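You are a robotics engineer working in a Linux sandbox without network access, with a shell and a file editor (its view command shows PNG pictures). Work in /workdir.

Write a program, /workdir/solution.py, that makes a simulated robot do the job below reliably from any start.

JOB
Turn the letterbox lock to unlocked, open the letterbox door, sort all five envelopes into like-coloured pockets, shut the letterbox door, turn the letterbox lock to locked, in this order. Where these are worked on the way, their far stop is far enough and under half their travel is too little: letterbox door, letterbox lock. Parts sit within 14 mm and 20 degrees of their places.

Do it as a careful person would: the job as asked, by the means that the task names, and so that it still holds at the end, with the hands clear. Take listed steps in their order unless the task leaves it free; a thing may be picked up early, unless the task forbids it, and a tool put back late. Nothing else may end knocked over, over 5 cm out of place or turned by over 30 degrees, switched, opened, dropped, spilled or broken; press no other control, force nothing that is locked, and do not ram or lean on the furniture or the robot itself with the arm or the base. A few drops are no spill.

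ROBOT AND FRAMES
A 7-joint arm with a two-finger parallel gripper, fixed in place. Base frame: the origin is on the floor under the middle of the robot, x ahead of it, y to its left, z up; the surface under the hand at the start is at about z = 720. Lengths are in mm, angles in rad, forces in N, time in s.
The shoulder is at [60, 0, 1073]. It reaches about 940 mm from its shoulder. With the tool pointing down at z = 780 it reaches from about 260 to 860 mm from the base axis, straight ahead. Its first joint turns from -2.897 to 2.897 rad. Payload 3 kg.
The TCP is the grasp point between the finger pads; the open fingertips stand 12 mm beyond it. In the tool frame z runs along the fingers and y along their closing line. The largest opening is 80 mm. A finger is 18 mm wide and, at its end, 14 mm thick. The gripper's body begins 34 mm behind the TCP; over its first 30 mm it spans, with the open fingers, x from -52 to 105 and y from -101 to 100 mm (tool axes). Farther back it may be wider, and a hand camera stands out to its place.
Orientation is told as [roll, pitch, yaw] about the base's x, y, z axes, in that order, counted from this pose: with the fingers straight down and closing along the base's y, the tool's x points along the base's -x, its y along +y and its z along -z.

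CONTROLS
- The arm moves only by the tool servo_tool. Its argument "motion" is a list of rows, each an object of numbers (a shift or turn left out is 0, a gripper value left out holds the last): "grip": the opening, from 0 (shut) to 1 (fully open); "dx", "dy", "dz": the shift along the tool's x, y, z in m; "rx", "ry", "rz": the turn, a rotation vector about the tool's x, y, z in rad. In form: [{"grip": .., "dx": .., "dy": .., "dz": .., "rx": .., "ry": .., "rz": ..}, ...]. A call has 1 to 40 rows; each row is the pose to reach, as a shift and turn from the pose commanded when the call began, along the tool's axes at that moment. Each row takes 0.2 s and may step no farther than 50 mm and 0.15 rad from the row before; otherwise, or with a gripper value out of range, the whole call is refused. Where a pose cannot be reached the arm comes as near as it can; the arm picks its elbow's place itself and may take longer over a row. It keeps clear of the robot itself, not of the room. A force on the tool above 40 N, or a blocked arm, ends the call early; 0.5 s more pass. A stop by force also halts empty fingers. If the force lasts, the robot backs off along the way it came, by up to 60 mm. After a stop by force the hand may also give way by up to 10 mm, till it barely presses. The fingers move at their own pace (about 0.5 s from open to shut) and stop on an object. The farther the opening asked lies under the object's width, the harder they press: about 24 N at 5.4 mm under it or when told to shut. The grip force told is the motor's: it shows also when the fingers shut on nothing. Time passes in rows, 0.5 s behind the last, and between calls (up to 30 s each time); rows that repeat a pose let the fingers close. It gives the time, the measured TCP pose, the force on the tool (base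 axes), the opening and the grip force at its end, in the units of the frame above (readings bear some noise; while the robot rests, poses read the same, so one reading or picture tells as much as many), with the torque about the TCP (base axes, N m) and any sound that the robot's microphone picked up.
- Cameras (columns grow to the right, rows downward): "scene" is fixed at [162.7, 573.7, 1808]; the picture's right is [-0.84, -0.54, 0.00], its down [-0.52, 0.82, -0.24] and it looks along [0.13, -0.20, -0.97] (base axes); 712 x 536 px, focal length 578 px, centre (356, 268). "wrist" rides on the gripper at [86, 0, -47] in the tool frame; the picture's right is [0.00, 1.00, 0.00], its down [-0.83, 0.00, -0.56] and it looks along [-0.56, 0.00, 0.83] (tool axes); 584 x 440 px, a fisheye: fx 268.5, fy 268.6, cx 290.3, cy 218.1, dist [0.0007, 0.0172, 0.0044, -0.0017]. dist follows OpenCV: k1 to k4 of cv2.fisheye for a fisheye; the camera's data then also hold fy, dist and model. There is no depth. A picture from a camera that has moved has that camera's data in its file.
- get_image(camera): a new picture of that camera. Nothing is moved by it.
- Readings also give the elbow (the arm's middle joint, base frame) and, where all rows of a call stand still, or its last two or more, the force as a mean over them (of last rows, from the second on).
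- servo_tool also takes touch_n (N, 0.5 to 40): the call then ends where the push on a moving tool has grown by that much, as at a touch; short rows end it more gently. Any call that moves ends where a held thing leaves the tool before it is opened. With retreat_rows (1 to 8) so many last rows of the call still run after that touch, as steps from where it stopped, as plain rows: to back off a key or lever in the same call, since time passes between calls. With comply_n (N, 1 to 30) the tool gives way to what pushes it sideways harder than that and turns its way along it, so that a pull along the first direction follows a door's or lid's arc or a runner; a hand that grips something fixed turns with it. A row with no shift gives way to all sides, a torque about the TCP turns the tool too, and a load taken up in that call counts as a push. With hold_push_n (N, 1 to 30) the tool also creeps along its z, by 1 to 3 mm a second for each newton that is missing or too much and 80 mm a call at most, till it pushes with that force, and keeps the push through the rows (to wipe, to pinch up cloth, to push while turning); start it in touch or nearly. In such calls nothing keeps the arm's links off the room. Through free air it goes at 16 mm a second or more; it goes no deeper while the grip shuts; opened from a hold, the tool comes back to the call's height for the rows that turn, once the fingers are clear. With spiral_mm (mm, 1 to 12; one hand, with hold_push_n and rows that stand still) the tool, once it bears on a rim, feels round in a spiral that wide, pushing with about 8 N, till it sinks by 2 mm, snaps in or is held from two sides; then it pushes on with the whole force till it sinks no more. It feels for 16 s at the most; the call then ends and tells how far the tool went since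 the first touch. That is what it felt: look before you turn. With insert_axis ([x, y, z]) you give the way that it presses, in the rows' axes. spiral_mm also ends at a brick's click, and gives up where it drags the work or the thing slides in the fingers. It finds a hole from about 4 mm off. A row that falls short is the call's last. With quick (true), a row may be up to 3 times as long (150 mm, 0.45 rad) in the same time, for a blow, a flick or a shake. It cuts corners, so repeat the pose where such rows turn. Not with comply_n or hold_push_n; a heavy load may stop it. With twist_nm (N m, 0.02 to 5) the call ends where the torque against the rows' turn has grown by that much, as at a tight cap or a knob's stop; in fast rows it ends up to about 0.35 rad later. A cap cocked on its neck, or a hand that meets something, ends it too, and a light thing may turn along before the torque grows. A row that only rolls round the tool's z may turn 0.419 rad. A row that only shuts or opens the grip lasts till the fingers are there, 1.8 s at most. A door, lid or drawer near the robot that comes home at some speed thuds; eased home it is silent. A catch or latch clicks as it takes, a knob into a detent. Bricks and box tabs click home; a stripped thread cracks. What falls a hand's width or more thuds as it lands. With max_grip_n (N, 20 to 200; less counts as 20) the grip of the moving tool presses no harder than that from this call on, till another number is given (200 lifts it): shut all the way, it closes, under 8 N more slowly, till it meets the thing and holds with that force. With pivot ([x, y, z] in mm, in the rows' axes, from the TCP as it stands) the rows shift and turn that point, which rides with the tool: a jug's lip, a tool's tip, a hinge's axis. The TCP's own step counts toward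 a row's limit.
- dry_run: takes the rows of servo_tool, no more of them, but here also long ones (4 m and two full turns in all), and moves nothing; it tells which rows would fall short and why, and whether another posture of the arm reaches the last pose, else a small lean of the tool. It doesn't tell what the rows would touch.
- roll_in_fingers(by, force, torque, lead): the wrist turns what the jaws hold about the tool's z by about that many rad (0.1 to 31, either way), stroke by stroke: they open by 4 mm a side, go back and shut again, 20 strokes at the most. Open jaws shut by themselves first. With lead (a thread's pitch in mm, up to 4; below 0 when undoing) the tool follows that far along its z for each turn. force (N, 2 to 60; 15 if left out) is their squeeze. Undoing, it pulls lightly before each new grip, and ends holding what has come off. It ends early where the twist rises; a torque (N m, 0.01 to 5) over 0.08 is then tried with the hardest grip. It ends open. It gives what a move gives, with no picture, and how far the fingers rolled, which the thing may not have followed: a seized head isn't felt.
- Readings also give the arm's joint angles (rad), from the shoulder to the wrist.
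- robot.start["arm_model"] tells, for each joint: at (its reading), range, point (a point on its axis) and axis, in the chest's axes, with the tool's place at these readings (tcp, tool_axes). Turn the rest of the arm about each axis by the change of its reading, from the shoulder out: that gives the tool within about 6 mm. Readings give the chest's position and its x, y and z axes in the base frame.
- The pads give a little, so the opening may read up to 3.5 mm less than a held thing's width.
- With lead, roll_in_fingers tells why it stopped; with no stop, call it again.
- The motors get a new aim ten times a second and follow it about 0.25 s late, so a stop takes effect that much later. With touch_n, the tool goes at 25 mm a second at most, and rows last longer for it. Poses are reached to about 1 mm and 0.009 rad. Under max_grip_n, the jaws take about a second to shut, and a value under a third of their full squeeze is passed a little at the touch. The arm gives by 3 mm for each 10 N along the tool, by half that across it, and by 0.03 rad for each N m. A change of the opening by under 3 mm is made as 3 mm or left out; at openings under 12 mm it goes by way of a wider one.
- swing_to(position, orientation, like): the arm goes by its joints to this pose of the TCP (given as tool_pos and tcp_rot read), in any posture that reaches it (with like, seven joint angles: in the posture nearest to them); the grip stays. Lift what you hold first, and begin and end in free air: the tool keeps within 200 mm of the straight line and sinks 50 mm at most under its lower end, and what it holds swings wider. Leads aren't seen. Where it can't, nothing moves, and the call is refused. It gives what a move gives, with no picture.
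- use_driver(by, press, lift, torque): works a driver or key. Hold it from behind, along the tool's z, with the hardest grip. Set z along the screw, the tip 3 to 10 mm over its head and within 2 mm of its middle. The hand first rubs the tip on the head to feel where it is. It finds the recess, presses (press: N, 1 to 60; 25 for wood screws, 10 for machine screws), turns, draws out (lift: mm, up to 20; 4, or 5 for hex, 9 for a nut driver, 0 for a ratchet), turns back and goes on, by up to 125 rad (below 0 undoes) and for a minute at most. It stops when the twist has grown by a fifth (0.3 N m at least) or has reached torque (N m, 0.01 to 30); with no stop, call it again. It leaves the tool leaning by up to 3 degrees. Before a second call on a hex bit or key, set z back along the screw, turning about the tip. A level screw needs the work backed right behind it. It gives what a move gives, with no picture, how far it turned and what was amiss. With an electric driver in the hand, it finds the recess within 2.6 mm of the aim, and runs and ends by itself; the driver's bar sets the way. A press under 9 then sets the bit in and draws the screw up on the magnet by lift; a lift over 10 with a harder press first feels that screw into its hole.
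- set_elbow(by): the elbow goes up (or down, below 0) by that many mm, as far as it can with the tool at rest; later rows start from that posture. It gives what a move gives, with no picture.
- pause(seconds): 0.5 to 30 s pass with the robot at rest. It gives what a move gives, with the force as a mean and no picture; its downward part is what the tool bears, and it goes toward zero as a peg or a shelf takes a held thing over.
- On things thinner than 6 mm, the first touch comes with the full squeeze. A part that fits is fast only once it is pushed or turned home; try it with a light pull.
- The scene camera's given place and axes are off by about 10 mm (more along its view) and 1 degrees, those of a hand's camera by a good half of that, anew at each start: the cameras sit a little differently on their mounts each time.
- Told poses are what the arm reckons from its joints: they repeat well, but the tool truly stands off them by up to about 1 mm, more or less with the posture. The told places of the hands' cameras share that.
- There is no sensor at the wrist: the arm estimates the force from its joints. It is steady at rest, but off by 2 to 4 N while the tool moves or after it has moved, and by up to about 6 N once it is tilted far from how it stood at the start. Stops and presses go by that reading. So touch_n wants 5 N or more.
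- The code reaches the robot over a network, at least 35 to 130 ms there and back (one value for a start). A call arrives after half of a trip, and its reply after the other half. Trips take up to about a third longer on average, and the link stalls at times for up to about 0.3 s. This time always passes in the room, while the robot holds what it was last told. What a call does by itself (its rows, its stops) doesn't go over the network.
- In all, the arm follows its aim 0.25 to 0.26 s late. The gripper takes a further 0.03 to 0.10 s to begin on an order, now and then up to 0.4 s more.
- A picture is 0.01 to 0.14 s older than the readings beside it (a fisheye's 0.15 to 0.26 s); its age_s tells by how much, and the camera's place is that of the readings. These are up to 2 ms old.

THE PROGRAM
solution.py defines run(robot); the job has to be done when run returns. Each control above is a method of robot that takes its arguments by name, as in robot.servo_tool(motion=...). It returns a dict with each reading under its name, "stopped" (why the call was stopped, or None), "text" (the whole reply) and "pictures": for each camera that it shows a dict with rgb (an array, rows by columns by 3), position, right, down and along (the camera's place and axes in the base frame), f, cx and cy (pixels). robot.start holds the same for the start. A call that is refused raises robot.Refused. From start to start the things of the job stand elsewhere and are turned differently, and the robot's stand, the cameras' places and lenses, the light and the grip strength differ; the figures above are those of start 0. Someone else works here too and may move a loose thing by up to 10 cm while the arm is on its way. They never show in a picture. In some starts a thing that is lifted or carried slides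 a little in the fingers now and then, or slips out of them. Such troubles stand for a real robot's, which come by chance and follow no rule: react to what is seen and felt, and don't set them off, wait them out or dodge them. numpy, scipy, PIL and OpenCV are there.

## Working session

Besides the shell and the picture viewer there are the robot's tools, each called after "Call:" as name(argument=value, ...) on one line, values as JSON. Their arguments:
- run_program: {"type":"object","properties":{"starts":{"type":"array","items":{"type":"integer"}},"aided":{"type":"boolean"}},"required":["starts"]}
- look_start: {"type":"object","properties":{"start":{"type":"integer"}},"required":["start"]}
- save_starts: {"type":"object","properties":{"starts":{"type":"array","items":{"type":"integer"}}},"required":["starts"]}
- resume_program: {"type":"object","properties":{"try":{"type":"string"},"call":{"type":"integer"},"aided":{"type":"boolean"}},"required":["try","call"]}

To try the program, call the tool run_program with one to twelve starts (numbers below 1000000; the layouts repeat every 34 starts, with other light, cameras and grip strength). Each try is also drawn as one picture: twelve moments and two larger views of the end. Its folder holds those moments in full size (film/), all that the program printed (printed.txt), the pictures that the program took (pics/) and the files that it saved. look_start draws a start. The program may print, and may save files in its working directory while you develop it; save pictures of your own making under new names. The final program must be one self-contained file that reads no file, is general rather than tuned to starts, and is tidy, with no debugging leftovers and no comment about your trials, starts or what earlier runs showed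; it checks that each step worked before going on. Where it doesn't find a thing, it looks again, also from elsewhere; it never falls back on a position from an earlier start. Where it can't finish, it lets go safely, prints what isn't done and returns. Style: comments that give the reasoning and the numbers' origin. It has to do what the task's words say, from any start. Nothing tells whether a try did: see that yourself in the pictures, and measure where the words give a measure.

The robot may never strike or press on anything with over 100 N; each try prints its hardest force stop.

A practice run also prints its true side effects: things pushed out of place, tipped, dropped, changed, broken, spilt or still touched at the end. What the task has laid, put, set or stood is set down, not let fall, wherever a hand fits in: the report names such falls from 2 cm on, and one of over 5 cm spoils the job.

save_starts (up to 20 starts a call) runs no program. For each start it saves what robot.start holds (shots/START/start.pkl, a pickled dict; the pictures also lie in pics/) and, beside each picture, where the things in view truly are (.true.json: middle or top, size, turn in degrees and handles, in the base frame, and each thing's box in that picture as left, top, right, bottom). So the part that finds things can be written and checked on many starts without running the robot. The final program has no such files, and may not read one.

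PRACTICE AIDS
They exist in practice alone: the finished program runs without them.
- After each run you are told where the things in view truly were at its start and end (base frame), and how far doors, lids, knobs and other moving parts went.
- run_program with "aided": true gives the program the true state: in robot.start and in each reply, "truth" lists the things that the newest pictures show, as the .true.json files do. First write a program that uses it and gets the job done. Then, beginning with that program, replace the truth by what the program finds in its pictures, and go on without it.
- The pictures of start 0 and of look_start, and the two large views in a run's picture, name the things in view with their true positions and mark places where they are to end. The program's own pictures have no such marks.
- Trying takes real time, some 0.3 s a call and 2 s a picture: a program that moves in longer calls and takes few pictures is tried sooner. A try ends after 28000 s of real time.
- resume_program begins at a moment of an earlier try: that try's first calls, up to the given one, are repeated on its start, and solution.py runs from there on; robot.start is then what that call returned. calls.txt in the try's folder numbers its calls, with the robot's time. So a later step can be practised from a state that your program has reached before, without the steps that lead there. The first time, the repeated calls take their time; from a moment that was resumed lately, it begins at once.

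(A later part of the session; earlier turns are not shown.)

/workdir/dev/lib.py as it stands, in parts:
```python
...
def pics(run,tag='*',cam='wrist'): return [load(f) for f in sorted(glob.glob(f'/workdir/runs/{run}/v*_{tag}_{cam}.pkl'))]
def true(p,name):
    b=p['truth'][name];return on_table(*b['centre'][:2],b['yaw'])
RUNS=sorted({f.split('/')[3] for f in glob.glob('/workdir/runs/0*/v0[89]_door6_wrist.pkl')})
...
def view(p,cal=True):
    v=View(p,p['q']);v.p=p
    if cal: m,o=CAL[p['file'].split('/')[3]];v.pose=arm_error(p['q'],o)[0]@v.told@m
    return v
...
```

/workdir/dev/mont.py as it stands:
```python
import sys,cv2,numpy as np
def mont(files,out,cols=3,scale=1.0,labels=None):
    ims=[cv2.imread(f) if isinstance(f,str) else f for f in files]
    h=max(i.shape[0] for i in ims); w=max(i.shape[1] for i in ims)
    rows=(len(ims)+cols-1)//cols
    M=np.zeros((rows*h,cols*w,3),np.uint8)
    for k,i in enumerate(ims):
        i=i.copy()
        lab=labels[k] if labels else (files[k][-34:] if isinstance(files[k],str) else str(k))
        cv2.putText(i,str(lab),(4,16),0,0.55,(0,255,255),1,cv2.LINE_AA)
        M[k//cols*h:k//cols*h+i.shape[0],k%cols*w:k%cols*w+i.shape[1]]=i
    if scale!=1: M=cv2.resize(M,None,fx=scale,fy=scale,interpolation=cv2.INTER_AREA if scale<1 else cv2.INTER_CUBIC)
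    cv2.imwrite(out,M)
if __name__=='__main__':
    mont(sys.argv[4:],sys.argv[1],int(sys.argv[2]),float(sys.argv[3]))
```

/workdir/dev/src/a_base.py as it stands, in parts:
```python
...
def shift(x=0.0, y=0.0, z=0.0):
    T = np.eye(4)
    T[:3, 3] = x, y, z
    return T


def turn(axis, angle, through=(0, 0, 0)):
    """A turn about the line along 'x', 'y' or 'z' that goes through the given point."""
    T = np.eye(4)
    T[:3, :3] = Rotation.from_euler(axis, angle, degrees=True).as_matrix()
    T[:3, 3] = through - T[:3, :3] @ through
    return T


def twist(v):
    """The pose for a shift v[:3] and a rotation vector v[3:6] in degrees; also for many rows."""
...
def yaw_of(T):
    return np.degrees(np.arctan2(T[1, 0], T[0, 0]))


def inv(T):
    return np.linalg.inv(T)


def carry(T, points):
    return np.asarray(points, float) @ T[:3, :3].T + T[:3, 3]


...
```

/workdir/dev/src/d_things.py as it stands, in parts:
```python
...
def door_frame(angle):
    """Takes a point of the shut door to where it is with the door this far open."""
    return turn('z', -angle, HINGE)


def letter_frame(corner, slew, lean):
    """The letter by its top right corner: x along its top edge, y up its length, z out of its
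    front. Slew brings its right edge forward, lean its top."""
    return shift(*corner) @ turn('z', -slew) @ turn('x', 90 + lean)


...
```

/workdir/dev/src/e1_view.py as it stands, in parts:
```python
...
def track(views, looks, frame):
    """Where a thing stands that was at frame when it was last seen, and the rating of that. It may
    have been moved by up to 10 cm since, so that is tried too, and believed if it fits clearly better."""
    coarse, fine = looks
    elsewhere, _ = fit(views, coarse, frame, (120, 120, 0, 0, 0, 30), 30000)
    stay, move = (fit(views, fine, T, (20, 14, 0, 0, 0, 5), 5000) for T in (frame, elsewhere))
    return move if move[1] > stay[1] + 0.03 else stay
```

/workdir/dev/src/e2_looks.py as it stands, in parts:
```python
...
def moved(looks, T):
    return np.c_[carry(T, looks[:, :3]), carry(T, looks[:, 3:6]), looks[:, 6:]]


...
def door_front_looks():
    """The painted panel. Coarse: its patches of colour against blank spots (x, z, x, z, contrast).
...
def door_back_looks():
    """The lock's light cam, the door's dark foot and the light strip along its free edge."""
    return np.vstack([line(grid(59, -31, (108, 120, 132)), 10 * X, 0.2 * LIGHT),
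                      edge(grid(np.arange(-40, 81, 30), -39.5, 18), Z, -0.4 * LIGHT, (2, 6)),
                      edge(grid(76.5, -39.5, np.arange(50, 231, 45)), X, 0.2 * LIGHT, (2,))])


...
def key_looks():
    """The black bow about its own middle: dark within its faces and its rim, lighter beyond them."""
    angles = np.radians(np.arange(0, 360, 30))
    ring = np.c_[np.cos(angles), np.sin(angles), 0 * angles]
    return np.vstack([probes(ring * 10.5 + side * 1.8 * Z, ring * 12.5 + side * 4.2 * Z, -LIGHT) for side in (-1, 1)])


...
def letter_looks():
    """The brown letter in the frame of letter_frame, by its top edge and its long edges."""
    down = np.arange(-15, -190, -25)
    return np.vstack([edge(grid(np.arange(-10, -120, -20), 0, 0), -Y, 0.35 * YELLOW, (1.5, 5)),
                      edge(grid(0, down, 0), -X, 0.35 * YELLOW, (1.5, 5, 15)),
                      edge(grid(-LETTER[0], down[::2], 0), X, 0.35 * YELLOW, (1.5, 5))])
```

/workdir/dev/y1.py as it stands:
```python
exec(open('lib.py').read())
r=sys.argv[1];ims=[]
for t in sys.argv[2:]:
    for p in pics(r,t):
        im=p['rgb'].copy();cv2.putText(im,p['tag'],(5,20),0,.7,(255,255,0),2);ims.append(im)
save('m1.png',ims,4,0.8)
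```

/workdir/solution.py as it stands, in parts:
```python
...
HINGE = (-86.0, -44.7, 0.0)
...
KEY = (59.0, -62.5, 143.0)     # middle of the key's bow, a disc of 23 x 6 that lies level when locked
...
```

View /workdir/dev/m1.png

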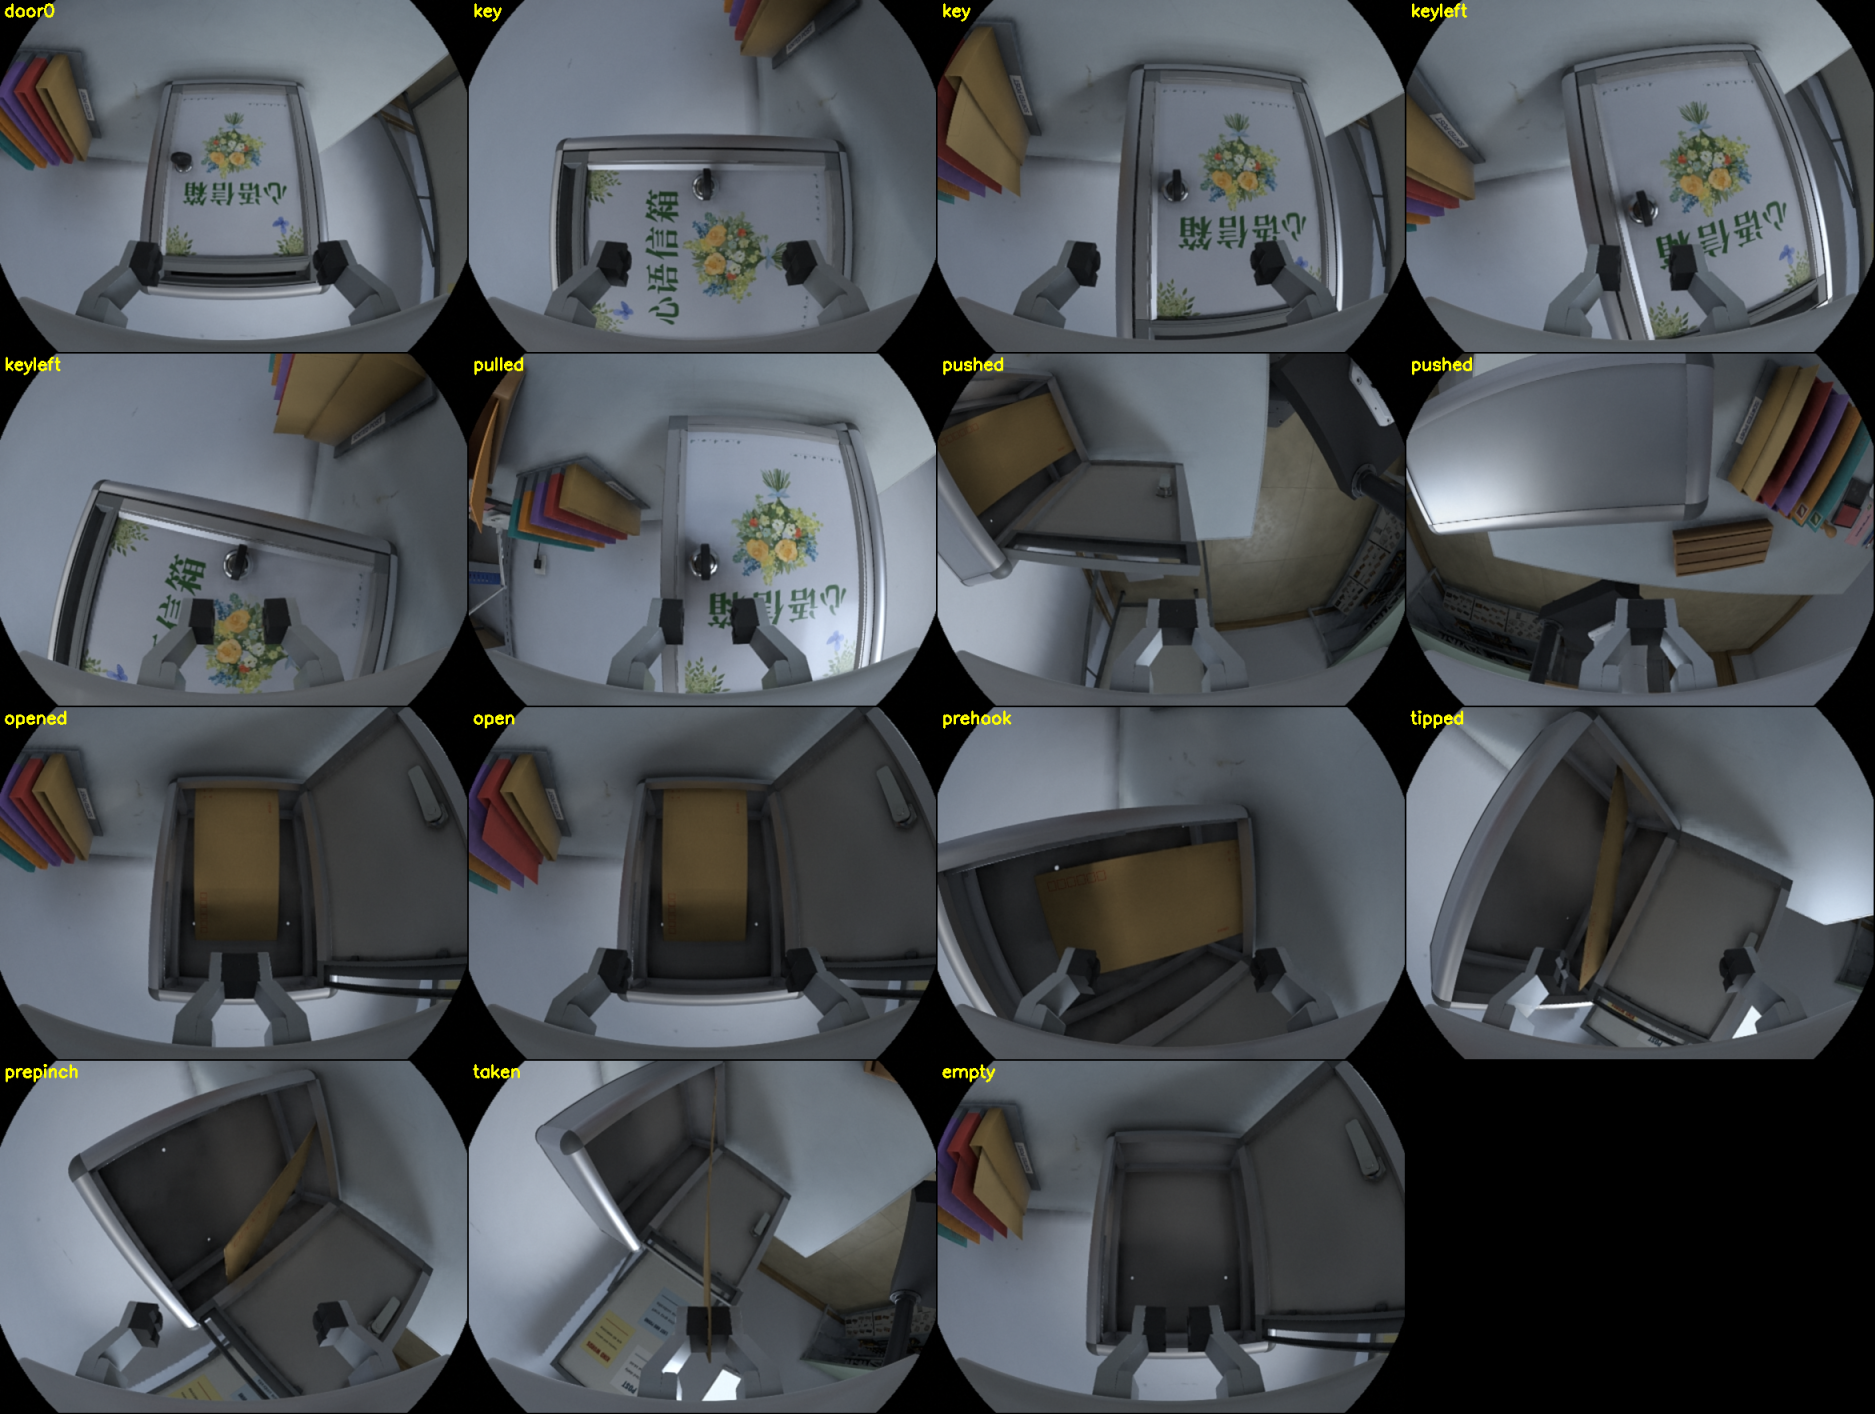

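```bash
cd /workdir/runs; grep -h SLIP 02*/printed.txt 02*/log.txt 2>/dev/null | sort | uniq -c; grep -l SLIP 02*/printed.txt; for r in 026_start1[0-4] 028_start*; do echo -n "$r: "; grep -E '^(turned|keyleft|pulled|pushed) ' $r/log.txt | awk '{for(i=1;i<=NF;i++){if($i=="door")d=$(i+1); if($i=="lock")l=$(i+1)}; printf "%s d%s l%s | ", substr($1,1,4),d,l}'; echo; done; for r in 026_start1[0-4] 028_start*; do echo -n "$r: "; grep -E '^(open|prepinch) ' $r/log.txt | sed 's/.*env//' | tr '\n' '|'; echo; done; grep -E '^(key|gripped|turned|keyleft) ' 028_start18/log.txt | cut -c1-130 | sed -n '1,4p;$p' ; tail -5 028_start18/log.txt | cut -c1-140
```

```text
      2 SLIPPED card 0
      2 SLIPPED card 1
026_start11/printed.txt
028_start18/printed.txt
026_start10: turn d-0.0 l88.5 | keyl d0.0 l88.5 | turn d29.9 l88.5 | pull d29.9 l88.5 | push d112.0 l88.5 | push d0.1 l88.5 | turn d0.0 l58.9 | keyl d0.1 l58.8 | turn d-0.0 l0.8 | keyl d0.0 l0.7 | 
026_start11: turn d0.1 l89.3 | keyl d0.2 l89.3 | turn d30.5 l89.3 | pull d30.5 l89.3 | push d112.0 l89.3 | push d0.1 l89.3 | turn d0.1 l58.9 | keyl d0.1 l58.8 | turn d0.0 l0.5 | keyl d0.0 l0.5 | 
026_start12: turn d0.0 l89.8 | keyl d0.0 l89.8 | turn d30.1 l89.8 | pull d30.0 l89.8 | push d111.8 l89.8 | push d0.0 l89.8 | turn d0.7 l58.7 | keyl d0.4 l58.7 | turn d1.0 l45.9 | keyl d0.8 l46.1 | 
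026_start13: turn d0.0 l88.4 | keyl d0.1 l88.4 | turn d29.9 l88.4 | pull d29.9 l88.4 | push d112.0 l88.4 | push d0.1 l88.4 | turn d0.1 l59.4 | keyl d0.1 l59.3 | turn d-0.0 l1.5 | keyl d0.0 l1.5 | 
026_start14: turn d0.0 l87.9 | keyl d0.2 l87.9 | turn d30.2 l87.9 | pull d30.1 l87.9 | push d112.0 l87.9 | push d0.1 l87.9 | turn d0.1 l59.4 | keyl d0.0 l59.4 | turn d0.0 l1.6 | keyl d0.0 l1.6 | 
028_start15: turn d0.1 l88.2 | keyl d0.2 l88.2 | turn d30.3 l88.2 | pull d30.3 l88.2 | push d112.0 l88.2 | push d0.0 l88.2 | turn d-0.0 l1.7 | keyl d0.0 l1.7 | 
028_start16: turn d0.0 l89.6 | keyl d0.1 l89.6 | turn d30.3 l89.6 | pull d30.3 l89.6 | push d112.0 l89.6 | push d0.1 l89.6 | turn d0.1 l0.4 | keyl d0.0 l0.3 | 
028_start17: turn d0.0 l89.2 | keyl d0.2 l89.2 | turn d29.9 l89.2 | pull d30.0 l89.2 | push d112.0 l89.2 | push d0.0 l89.2 | turn d0.0 l0.8 | keyl d0.0 l0.6 | 
028_start18: turn d0.0 l88.2 | keyl d0.3 l88.2 | turn d30.0 l88.4 | pull d30.0 l88.4 | push d112.0 l88.4 | push d0.0 l88.4 | turn d0.2 l58.8 | keyl d-0.0 l58.7 | turn d0.2 l1.1 | keyl d0.0 l1.1 | 
028_start19: turn d0.0 l90.0 | keyl d0.0 l90.0 | turn d30.0 l90.0 | pull d30.0 l90.0 | push d112.0 l90.0 | push d0.0 l90.0 | turn d-0.0 l-0.0 | keyl d0.1 l0.0 | 
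028_start20: turn d0.0 l89.7 | keyl d0.0 l89.7 | turn d30.1 l89.7 | pull d29.9 l89.7 | push d107.5 l89.7 | push d0.0 l89.7 | turn d0.0 l0.3 | keyl d0.0 l0.2 | 
028_start21: turn d0.0 l90.0 | keyl d0.1 l90.0 | turn d30.2 l90.0 | pull d30.2 l90.0 | push d112.0 l90.0 | push d0.0 l90.0 | turn d-0.0 l0.1 | keyl d0.0 l0.1 | 
028_start4: turn d-0.0 l2.0 | keyl d0.0 l2.0 | turn d0.0 l2.0 | pull d0.0 l2.0 | push d0.0 l2.0 | 
026_start10:  [  8.3   7.8 112. ] y-90 t70 [724.0, 940.0] | [-32.3 -30.8 113. ] y58 t109 [724.0, 942.0] |
026_start11:  [  7.8   8.  112. ] y-90 t70 [724.0, 940.0] | [-30.4 -31.6 113. ] y57 t109 [724.0, 942.0] |
026_start12:  [  8.    6.8 112. ] y-90 t70 [724.0, 940.0] | [-36.8 -31.  116. ] y63 t105 [724.0, 947.0] |
026_start13:  [  7.8   8.  112. ] y-90 t70 [724.0, 940.0] | [-32.9 -30.9 113. ] y57 t108 [724.0, 942.0] |
026_start14:  [  7.7   7.6 112. ] y-90 t70 [724.0, 940.0] | [-32.9 -29.8 113. ] y57 t108 [724.0, 942.0] |
028_start15:  [  8.    8.1 112. ] y-90 t70 [724.0, 940.0] | [-32.7 -29.3 113. ] y57 t108 [724.0, 942.0] |
028_start16:  [  8.1   7.6 112. ] y-90 t70 [724.0, 940.0] | [-32.8 -29.5 113. ] y57 t108 [724.0, 942.0] |
028_start17:  [  7.9   7.4 112. ] y-90 t70 [724.0, 940.0] | [-33.2 -30.9 113. ] y57 t108 [724.0, 942.0] |
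028_start18:  [  8.    7.8 112. ] y-90 t70 [724.0, 940.0] | [-33.4 -29.8 113. ] y57 t108 [724.0, 942.0] |
028_start19:  [  8.1   7.1 112. ] y-90 t70 [724.0, 940.0] | [-32.9 -31.5 113. ] y58 t108 [724.0, 942.0] |
028_start20:  [  8.1   7.7 112. ] y-90 t70 [724.0, 940.0] | [-32.3 -30.9 113. ] y57 t108 [724.0, 942.0] |
028_start21:  [  7.3   7.5 112. ] y-90 t70 [724.0, 940.0] | [-33.2 -31.  113. ] y58 t108 [724.0, 942.0] |
028_start4:  [  8.3   8.3 112. ] y-90 t70 [724.0, 940.0] | [ -7.7 -63.9 112. ] y-115 t70 [724.0, 940.0] |
key (56, 0, 103.0)
key t 85.6 op 80.1 0.1 box [386.0, 609.0, 866.0] -18.0 0 door 0.0 lock 0.0 env [  8.    7.8 112. ] y-90 t70 [724.0, 940.0] 
gripped t 91.3 op 5.0 30.3 box [386.0, 609.0, 866.0] -19.0 0 door -0.0 lock -0.0 env [  8.    7.8 112. ] y-90 t70 [724.0, 940.0] 
turned t 102.6 op 5.0 29.9 box [385.0, 609.0, 866.0] -18.0 0 door 0.0 lock 88.2 env [  8.    7.8 112. ] y-90 t70 [724.0, 940.0] 
keyleft t 597.7 op 24.1 0.0 box [387.0, 610.0, 866.0] -17.0 0 door 0.0 lock 1.1 env [232.8  -2.   71. ] y70 t80 [732.0, 850.0] 
key (45, 45, -13.0)
key t 577.8 op 79.8 0.0 box [385.0, 610.0, 866.0] -17.0 0 door -0.0 lock 58.7 env [234.7  -1.5  71. ] y70 t80 [732.0, 850.0] 
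gripped t 584.2 op 5.3 30.0 box [386.0, 609.0, 866.0] -17.0 0 door 0.0 lock 58.4 env [234.7  -1.5  71. ] y70 t80 [732.0, 850.0] 
turned t 592.4 op 5.3 29.9 box [386.0, 611.0, 867.0] -17.0 1 door 0.2 lock 1.1 env [234.7  -1.5  71. ] y70 t80 [732.0, 850.0] 
keyleft t 597.7 op 24.1 0.0 box [387.0, 610.0, 866.0] -17.0 0 door 0.0 lock 1.1 env [232.8  -2.   71. ] y70 t80 [732.0, 850.0] 
```

```bash
cd /workdir/dev; python y1.py 028_start16 stand2 lifted2 rack1 rim1 placed1 rackafter1 placed3 rackafter3 steep rack0 placed0 rackend
```

```text
(no output)
```

View /workdir/dev/m1.png

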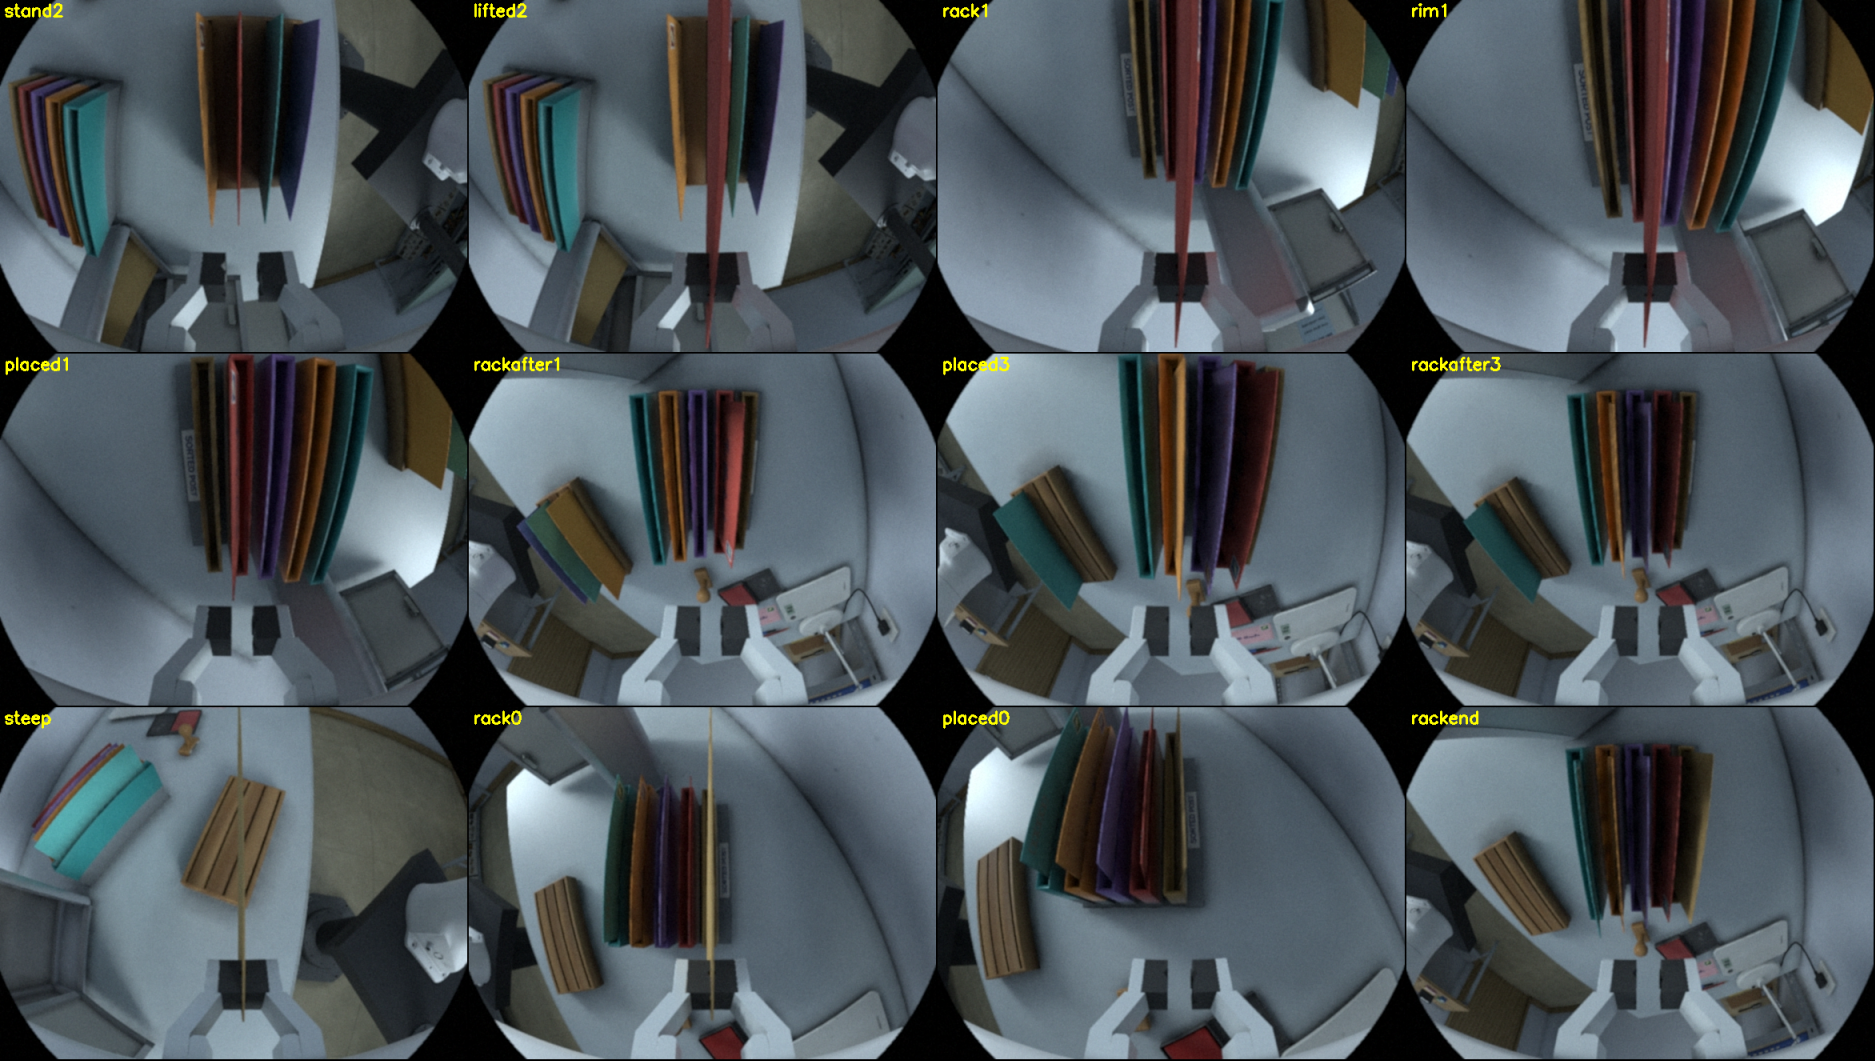

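```bash
cd /workdir/dev; cat > y2.py <<'E'
exec(open('lib.py').read())
def err(T,F): D=inv(T)@F;return f'{D[0,3]:5.1f}{D[1,3]:5.1f}{yaw_of(D):5.1f}'
rng=np.random.default_rng(1)
def off(T,big=1):
    a=rng.uniform(0,7);d=rng.uniform(20,100)*big;return T@twist((d*np.cos(a),d*np.sin(a),0,0,0,rng.uniform(-20,20)*big))
w=sys.argv[1];t=time.time()
for r in RUNS[:8]:
  o=''
  try:
    if w=='door':
        c,f=door_front_looks();L=(c,np.vstack([c,c,f]))
        for p in pics(r,'door0')+pics(r,'key')+pics(r,'keyleft')+pics(r,'pulled'):
            T=true(p,'letterbox')@door_frame(p['truth']['letterbox door']['now']);F,q=track([view(p)],L,off(T,float(sys.argv[2])));o+=f'|{p["tag"][-4:]:>4s}{err(T,F)} {q:.2f}'
    if w=='key':
        for p in pics(r,'door0')+pics(r,'key')+pics(r,'keyleft')+pics(r,'pulled'):
            T=true(p,'letterbox')@door_frame(p['truth']['letterbox door']['now'])
            F,q=fit([view(p)],key_looks(),T@shift(*KEY)@turn('y',45),(3,3,3,0,70,0));D=inv(T@shift(*KEY))@F
            o+=f'|{p["tag"][-4:]:>4s}{D[:3,3]} {np.degrees(np.arctan2(D[0,2],D[2,2]))-p["truth"]["letterbox lock"]["now"]:.0f} {q:.2f}'
    if w=='back':
        for p in pics(r,'open*')+pics(r,'empty'):
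            T=true(p,'letterbox');F,q=fit([view(p)],moved(door_back_looks(),shift(*-np.array(HINGE))),T@shift(*HINGE)@turn('z',-75),(0,0,0,0,0,45),300)
            o+=f'|{p["tag"][-4:]:>4s} {-yaw_of(inv(T)@F):.1f} ({p["truth"]["letterbox door"]["now"]}) {q:.2f}'
  except IndexError: pass
  print(r[9:],o,flush=True)
print(time.time()-t)
E
python y2.py door 1 & python y2.py key > /tmp/k; python y2.py back >> /tmp/k; wait; cat /tmp/k
```

```text
15 |oor0  0.2 -0.3 -0.2 0.85| key  0.3 -0.3 -0.3 0.72| key -8.0 -4.3 21.7 0.38|left -3.7  0.3  5.1 0.52|left  3.4  4.0 -4.1 0.42|lled  0.9 -1.7 -0.7 0.56
16 |oor0 -2.0 -0.4  0.2 0.79| key -2.2 -1.3  0.4 0.69| key 10.3  4.8-14.6 0.36|left -3.5 -1.7  3.3 0.61|left  0.2  0.3 -1.4 0.44|lled  0.4 -2.3 -0.3 0.58
17 |oor0 -0.0  1.4  0.1 0.87| key -0.5  1.1  0.1 0.67| key -0.1  1.0 -0.5 0.77|left  0.5  0.3 -0.1 0.79|left  1.2  1.7 -3.0 0.47|lled  0.4  0.6 -0.4 0.73
18 |oor0  0.7  1.5 -0.5 0.77| key  3.2  4.5 -4.6 0.58| key  1.8  0.9 -0.3 0.73| key  1.1  0.9 -0.3 0.77|left -5.2  1.4 20.1 0.41|left  2.5  1.4 -2.3 0.55|left  4.5  4.3 -5.3 0.46|lled -7.6 -6.4 26.4 0.32
19 |oor0  1.3  0.3 -0.2 0.83| key  1.1 -0.1  0.2 0.71| key -2.2  7.6 14.4 0.47|left -0.8  0.1  3.9 0.58|left -1.3  4.2 12.2 0.35|lled  1.7  0.6 -0.4 0.71
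20 |oor0  0.0  0.5 -0.5 0.77| key  0.2  0.7  0.1 0.65| key  0.6  9.4 32.0 0.39|left -0.6  2.4  2.2 0.67|left  2.4  1.9 -2.8 0.40|lled  0.6  1.1 -0.5 0.66
21 |oor0  1.2 -1.0 -0.3 0.85| key -0.3 -0.9  0.5 0.76| key  0.1 -1.8  0.1 0.76|left -1.5  0.6  2.0 0.75|left  8.8 12.7 -9.7 0.39|lled -0.1 -0.1 -0.1 0.69
4 |oor0 -0.4 -0.4  0.3 0.85| key -0.6  0.1 -0.7 0.65|left -0.9 -0.5 -0.3 0.76|lled -1.3 -0.2 -0.1 0.82
20.623467445373535
15 |oor0[-0.6 -2.5  0.3] 8 0.60| key[ 0.9  4.2 -2.1] -1 0.83| key[-1.6 -3.3  0.2] 3 0.79|left[-0.7  1.2 -0.5] 2 0.83|left[ 1.   3.5 -1.5] -1 0.89|lled[-0.6 -0.7 -0.4] 1 0.85
16 |oor0[-3.6 -2.5  2.5] 11 0.62| key[-1.   3.2 -1.6] -2 0.80| key[-2.7 -4.3  0.9] 1 0.81|left[-1.8 -2.3  0.6] 1 0.82|left[-1.9  3.5 -1.5] 1 0.88|lled[-0.2 -1.1  0.8] 0 0.80
17 |oor0[-2.4 -2.9  1.8] -7 0.60| key[-1.4 -2.8 -1. ] 0 0.87| key[-1.5 -1.2 -1. ] 1 0.82|left[ 0.2  0.  -1.3] 2 0.85|left[-0.5  0.9 -1.1] -1 0.86|lled[-0.5 -0.4  0.3] 0 0.72
18 |oor0[-1.5 -3.6  2.5] 12 0.58| key[ 0.5  2.6 -1. ] 1 0.83| key[ 0.7  3.6 -2.3] 1 0.83| key[ 0.5  2.5 -1.8] -2 0.78|left[ 0.9  3.4 -2.2] -0 0.84|left[ 0.6  2.8 -1.3] 1 0.81|left[ 2.5  3.  -4.2] 1 0.84|lled[ 0.2  1.4 -1.7] 2 0.82
19 |oor0[-0.2 -4.   2.1] 16 0.59| key[ 1.4  2.2 -1.1] 0 0.87| key[ 1.7  1.7 -0.5] -0 0.77|left[ 1.9 -2.7 -0.2] 0 0.82|left[ 0.6 -1.8 -0.6] 0 0.86|lled[1.  3.8 0.1] 0 0.72
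20 |oor0[-1.2 -3.1  1.5] 11 0.58| key[ 1.2  4.3 -0.9] -1 0.87| key[-0.1  1.8 -0.9] 2 0.77|left[ 1.   3.  -0.7] 3 0.82|left[ 2.3  4.  -0.9] -2 0.81|lled[ 0.7 -4.1  1.1] 8 0.71
21 |oor0[ 0.7 -3.3  0.5] 8 0.59| key[ 0.4 -0.6 -1.1] -1 0.83| key[ 0.2  2.9 -2. ] 0 0.84|left[-0.1 -3.5  0.7] -0 0.82|left[-0.4 -2.7 -0.4] -1 0.85|lled[ 1.1 -3.4  0.6] 1 0.81
4 |oor0[-0.4  2.5 -2. ] -10 0.59| key[ 1.8 -1.2 -4.3] 0 0.79|left[ 2.2  5.1 -1.3] -2 0.48|lled[ 0.1 -3.4 -1.8] -3 0.47
1.8803341388702393
15 |ened 112.1 (112.0) 0.65|open 112.3 (112.0) 0.65|mpty 111.9 (111.7) 0.65
16 |ened 112.3 (112.0) 0.50|open 112.2 (112.0) 0.50|mpty 111.5 (111.9) 0.50
17 |ened 112.1 (112.0) 0.61|open 112.4 (112.0) 0.60|mpty 111.9 (111.8) 0.60
18 |ened 111.2 (112.0) 0.67|open 110.8 (112.0) 0.66|mpty 111.7 (111.7) 0.63
19 |ened 110.9 (112.0) 0.56|open 111.0 (112.0) 0.55|mpty 111.3 (112.0) 0.55
20 |ened 107.0 (107.5) 0.78|open 105.8 (107.5) 0.74|mpty 107.3 (107.4) 0.78
21 |ened 111.1 (112.0) 0.64|open 110.8 (112.0) 0.64|mpty 110.9 (112.0) 0.64
4 |ened 69.2 (0.0) 0.16|open 49.2 (0.0) 0.16|mpty 49.4 (0.0) 0.21
0.6971402168273926
```

```bash
cd /workdir/dev; python y2.py door 0
```

```text
15 |oor0  0.2 -0.3 -0.2 0.85| key  0.2 -0.3 -0.2 0.72| key -0.5 -0.6 -0.4 0.75|left -0.0 -0.3 -0.2 0.80|left  3.4  4.1 -4.1 0.42|lled  0.8 -1.6 -0.6 0.56
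16 |oor0 -2.0 -0.4  0.2 0.79| key -2.2 -1.2  0.5 0.69| key -2.4 -1.4  0.0 0.72|left -1.6 -1.5  0.4 0.79|left  0.2  0.2 -1.4 0.44|lled  0.4 -2.3 -0.3 0.58
17 |oor0 -0.1  1.4  0.1 0.87| key -0.6  1.1  0.1 0.67| key -0.1  1.0 -0.4 0.77|left  0.5  0.4 -0.1 0.79|left  0.3  1.4 -1.7 0.47|lled  0.5  0.5 -0.4 0.73
18 |oor0  0.7  1.5 -0.6 0.77| key  0.4  1.7  0.2 0.66| key  1.8  0.8 -0.3 0.73| key  1.0  0.9 -0.2 0.77|left  2.4  1.2 -0.4 0.75|left  1.3  1.1 -0.4 0.63|left  3.3  4.1 -3.4 0.47|lled  1.1  1.3 -0.9 0.61
19 |oor0  1.2  0.3 -0.2 0.83| key  1.1 -0.2  0.1 0.71| key  1.1 -0.4  0.0 0.75|left  1.5  0.3  0.3 0.79|left  0.7  0.3 -0.3 0.44|lled  1.6  0.8 -0.3 0.71
20 |oor0 -0.0  0.5 -0.4 0.77| key  0.2  0.6  0.0 0.65| key -0.3  0.5  0.3 0.74|left  0.7  0.5  0.3 0.75|left  2.4  1.9 -2.8 0.40|lled  0.7  1.0 -0.6 0.66
21 |oor0  1.3 -1.0 -0.4 0.85| key -0.3 -1.0  0.4 0.76| key  0.1 -1.8  0.1 0.76|left -0.3 -1.3  0.2 0.83|left -2.5 -4.1  2.7 0.42|lled -0.1 -0.1 -0.1 0.69
4 |oor0 -0.4 -0.4  0.3 0.85| key -0.5 -0.0 -0.7 0.65|left -0.8 -0.6 -0.3 0.76|lled -1.3 -0.1 -0.1 0.82
21.305007934570312
```

```bash
cd /workdir/dev; cat > y3.py <<'E'
exec(open('lib.py').read())
w=sys.argv[1];t=time.time()
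def ang(D):
    n=D[:3,2];return np.degrees(np.arctan2(-n[0],-n[1])),np.degrees(np.arcsin(-n[2]))
UP=letter_frame((68,47,220),0,-20);TIP=letter_frame((-2,-92,222),32,18)
for r in RUNS[:8]:
  o=''
  try:
    if w=='key':
        d=pics(r,'door0')[0]
        for ps in ([d,pics(r,'key')[0]],pics(r,'door[01]')+pics(r,'key')[:1],pics(r,'door?'),pics(r,'keyleft')[:1]+pics(r,'pull')):
            p=ps[-1];T=true(p,'letterbox')
            F,q=fit([view(p) for p in ps],key_looks(),T@shift(*KEY)@shift(y=-5)@turn('y',45),(3,9,3,0,70,0));D=inv(T@shift(*KEY))@F
            o+=f'|{len(ps)}{D[:3,3]} {np.degrees(np.arctan2(D[0,2],D[2,2]))-p["truth"]["letterbox lock"]["now"]:.0f} {q:.2f}'
    if w=='letter':
        for tags in(['open'],['prehook'],['tipped'],['prepinch'],['tipped','prepinch'],['empty']):
          ps=[pics(r,t)[0] for t in tags];p=ps[-1];B=true(p,'letterbox');vs=[view(p) for p in ps];e=p['truth']['brown envelope'];c=carry(inv(B),e['centre'])
          o+=f'\n {str(tags):25s}'
          for N in(UP,TIP):
            C=shift(-60,-115);F,q=fit(vs,moved(letter_looks(),inv(C)),B@N@C,(25,6,12,6,10,5),6000);D=inv(B)@F
            o+=f'| {D[:3,3]-c} corner{(D@inv(C))[:3,3]} {np.array(ang(D))} {q:.2f}'
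  except IndexError: pass
  print(r[9:],o,flush=True)
print(time.time()-t)
E
python y3.py key > /tmp/k & python y3.py letter | head -36; wait; cat /tmp/k
```

```text
15 
 ['open']                 | [-0.7 -8.   0.4] corner[ 67.4  41.1 219.8] [ -0.3 -20.8] 0.89| [ -6.1 -51.1  -3.3] corner[ 44.  -93.5 220.5] [31.  10.9] 0.72
 ['prehook']              | [0.9 2.7 3.2] corner[ 67.3  60.7 219.7] [ -4.9 -23.2] 0.81| [-39.3 -48.1  -2. ] corner[  -4.6 -105.2  218.9] [47.8 12.4] 0.32
 ['tipped']               | [ 40.8  49.  -15.2] corner[ 57.2  61.1 210.4] [ -5.8 -17.9] 0.27| [-6.3  2.6  7.3] corner[-15.2 -81.  235.6] [31.5 16.4] 0.72
 ['prepinch']             | [63.1 40.8 -3.5] corner[ 87.6  71.4 209.3] [-17.3 -21.9] 0.22| [ 5.2 -4.1 -1.2] corner[ -1.7 -90.3 225.5] [32.9 16.5] 0.74
 ['tipped', 'prepinch']   | [49.5 25.8 -2.2] corner[ 75.7  14.  225. ] [ 0.2 -8.8] 0.20| [ 6.4 -6.5 -0. ] corner[  0.4 -93.5 226. ] [33.  16.7] 0.71
 ['empty']                | [-270.9   17.5   51. ] corner[ 74.4  21.7 235.5] [  3.3 -12.8] 0.14| [-274.   -22.4   51.2] corner[ 52.5 -96.8 232.1] [23.9 17.8] 0.16
16 
 ['open']                 | [ -1.7 -10.8   0.8] corner[ 66.7  37.  220.3] [ -0.6 -20.2] 0.88| [ -6.6 -48.3  -4.7] corner[ 43.6 -86.  221.3] [29.8  9.2] 0.73
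 ['prehook']              | [-1.3 -0.3  3. ] corner[ 66.   54.1 220.4] [ -2.7 -22.6] 0.77| [ -3.  -64.5  -1.6] corner[  30.2 -146.6  200.8] [47.1 25.2] 0.35
 ['tipped']               | [47.5 31.   9.5] corner[ 64.6  41.5 235.4] [-12.9 -13.8] 0.28| [ 1.5 -4.5  1.9] corner[  2.9 -97.3 222.7] [32.4 18.1] 0.72
 ['prepinch']             | [61.  38.1  3.6] corner[ 94.1  51.5 219.8] [ -7.  -18.5] 0.23| [-2.7  2.5 -2.4] corner[ -8.8 -83.9 224. ] [31.9 16.8] 0.75
 ['tipped', 'prepinch']   | [58.1 25.8  0.4] corner[ 70.4  31.3 229.9] [ -7.6 -13.8] 0.20| [ 3.5 -6.7  2.1] corner[  1.8 -97.2 225.2] [32.6 17.4] 0.71
 ['empty']                | [-268.1   -2.8   42. ] corner[114.6  41.4 218.1] [  1.6 -17. ] 0.19| [-350.2  -34.1   48.3] corner[ -6.6 -91.2 223.3] [36.3 20.6] 0.11
17 
 ['open']                 | [ 0.  -8.8  0.7] corner[ 67.6  37.1 221.2] [  1.1 -20.1] 0.88| [ -4.8 -40.1   0.6] corner[ 42.4 -99.  217. ] [28.3 20.9] 0.71
 ['prehook']              | [ 1.6 -5.6  1.7] corner[ 71.2  39.8 221.2] [  1.7 -20.3] 0.81| [-14.5 -54.9  -4.6] corner[  16.1 -128.6  206.1] [51.5 18.3] 0.28
 ['tipped']               | [51.1 26.4 11.9] corner[ 72.4  27.8 238.1] [ -4.8 -13.7] 0.26| [ 3.4 -2.6  1.1] corner[ -0.8 -92.7 225.9] [31.8 17.4] 0.74
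 ['prepinch']             | [64.2 23.3  1.3] corner[ 86.7  27.5 226. ] [-10.6 -12.2] 0.22| [ 7.8 -7.1  1.4] corner[  1.2 -96.1 227.3] [33.  16.9] 0.75
 ['tipped', 'prepinch']   | [57.6 18.5  9.4] corner[ 91.9  12.  230.5] [-4.6 -9.9] 0.19| [ 3.7 -3.2  1.4] corner[ -1.2 -92.6 226.7] [31.8 17.2] 0.73
 ['empty']                | [-307.2  -44.6   48.2] corner[ 85.8  15.6 228.5] [ 16.9 -19.1] 0.13| [-318.2  -88.6   44.3] corner[  52.9 -103.6  223.2] [15.9 21. ] 0.15
18 
 ['open']                 | [ 1.9 -8.8  2.1] corner[ 70.5  43.6 219.8] [ -0.3 -22.7] 0.88| [ -4.  -47.   -4.3] corner[ 46.6 -82.3 222.3] [27.3  9.3] 0.72
 ['prehook']              | [3.2 3.3 4. ] corner[ 69.6  64.1 219. ] [ -6.  -24.3] 0.81| [ -2.9 -62.9  -5.8] corner[  23.  -134.3  207.3] [49.1 20.8] 0.37
 ['tipped']               | [47.  35.4  9. ] corner[ 64.   40.1 236.4] [ -9.1 -12.8] 0.26| [12.1 -9.9 -0.8] corner[ 10.2 -98.9 223.2] [32.4 16.6] 0.70
 ['prepinch']             | [64.4 23.6  6.9] corner[ 90.3  26.6 230.5] [-11.  -10.7] 0.25| [10.3 -8.1  1.4] corner[  3.7 -96.4 227. ] [34.  16.6] 0.76
 ['tipped', 'prepinch']   | [53.9 23.9  2.8] corner[ 72.1  19.5 232. ] [  4.6 -14.2] 0.18| [10.2 -7.6  0.8] corner[  4.7 -96.  226.1] [33.3 16.7] 0.71
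 ['empty']                | [-214.5    3.2   50.5] corner[ 89.9  30.2 228.8] [  5.9 -15.7] 0.18| [-279.4  -29.3   41.2] corner[ -9.6 -90.3 219.1] [46.4 10.5] 0.08
19 
 ['open']                 | [ 1.6 -6.7  2.1] corner[ 69.8  43.6 220.6] [ -0.8 -21.7] 0.88| [ -4.9 -43.6  -3.2] corner[ 46.9 -78.6 223.4] [26.6  8.9] 0.72
 ['prehook']              | [ 2.3 -3.6  3.1] corner[ 69.1  50.2 221. ] [  1.2 -24.3] 0.78| [-27.2 -58.8  -0.8] corner[  17.  -121.3  214.5] [47.2 11.4] 0.44
 ['tipped']               | [48.9 44.9 -7.8] corner[ 69.9  54.6 215.7] [-12.9 -14.3] 0.26| [-9.   8.7 10.3] corner[-10.4 -80.7 235.1] [30.4 16.9] 0.75
 ['prepinch']             | [62.6 21.9  4.3] corner[ 90.2  22.5 227.5] [ -5.5 -13.3] 0.22| [ 8.3 -6.3  1.5] corner[  3.7 -95.8 227. ] [33.2 16.4] 0.75
 ['tipped', 'prepinch']   | [58.6 20.8  0.6] corner[ 89.4   6.4 225.3] [ 0.2 -8.8] 0.20| [ 3.5 -1.2  2.1] corner[  2.7 -92.9 225.4] [31.7 17.3] 0.73
 ['empty']                | [-285.7  -14.4   33.3] corner[100.5  69.5 205.2] [-14.5 -14.9] 0.10| [-329.5  -76.2   41.2] corner[  12.7 -112.8  215. ] [37.9 23.5] 0.07
20 
15 |2[ 0.6  2.5 -2.1] -1 0.70|3[ 0.2  2.4 -1.8] 1 0.65|8[ 0.4  1.2 -0.9] 2 0.56|2[-0.8 -3.  -0.3] 2 0.82
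16 |2[-0.9  5.1 -1.8] 0 0.68|3[-2.4  2.  -1. ] 0 0.63|8[-1.9  0.5  0.3] 5 0.56|2[-1.7 -4.6  0.9] 1 0.82
17 |2[-1.3  1.6 -0.8] -2 0.71|3[-1.2  1.9 -1. ] -2 0.66|8[-0.3  1.2 -0.2] -0 0.57|2[ 0.3  2.8 -1.4] 1 0.83
18 |2[ 0.2  3.1 -1. ] 3 0.70|3[-0.2  1.7 -0.9] 2 0.67|8[ 0.   0.9 -1. ] -4 0.58|2[ 1.2  0.6 -1.3] 1 0.82
19 |2[ 1.1 -0.6 -1.1] 1 0.70|3[ 1.1 -0.3 -1.1] 0 0.67|8[ 1.   0.4 -0.3] 1 0.59|2[ 1.7  2.4 -1.5] 0 0.80
20 |2[-0.1  3.6 -1. ] 1 0.70|3[-0.2 -1.1 -0.8] -1 0.65|7[-0.7  0.8 -0.5] 3 0.57|2[ 0.9 -0.4 -0.5] 3 0.79
21 |2[ 0.2 -1.7 -1. ] -2 0.70|3[ 0.2 -2.2 -1. ] -2 0.65|8[ 0.9 -1.5  0.2] 1 0.57|2[-0.1 -7.3  0.9] 0 0.82
4 |2[ 3.4  4.2 -4.3] -1 0.63|3[ 2.7  0.5 -2.5] -5 0.57|7[-0.4 -1.1 -0.4] -1 0.58|2[3.8 9.  0.9] -5 0.48
4.398906707763672Traceback (most recent call last):
  File "/workdir/dev/y3.py", line 23, in <module>
    print(r[9:],o,flush=True)
    ~~~~~^^^^^^^^^^^^^^^^^^^^
BrokenPipeError: [Errno 32] Broken pipe
Exception ignored on flushing sys.stdout:
BrokenPipeError: [Errno 32] Broken pipe
```

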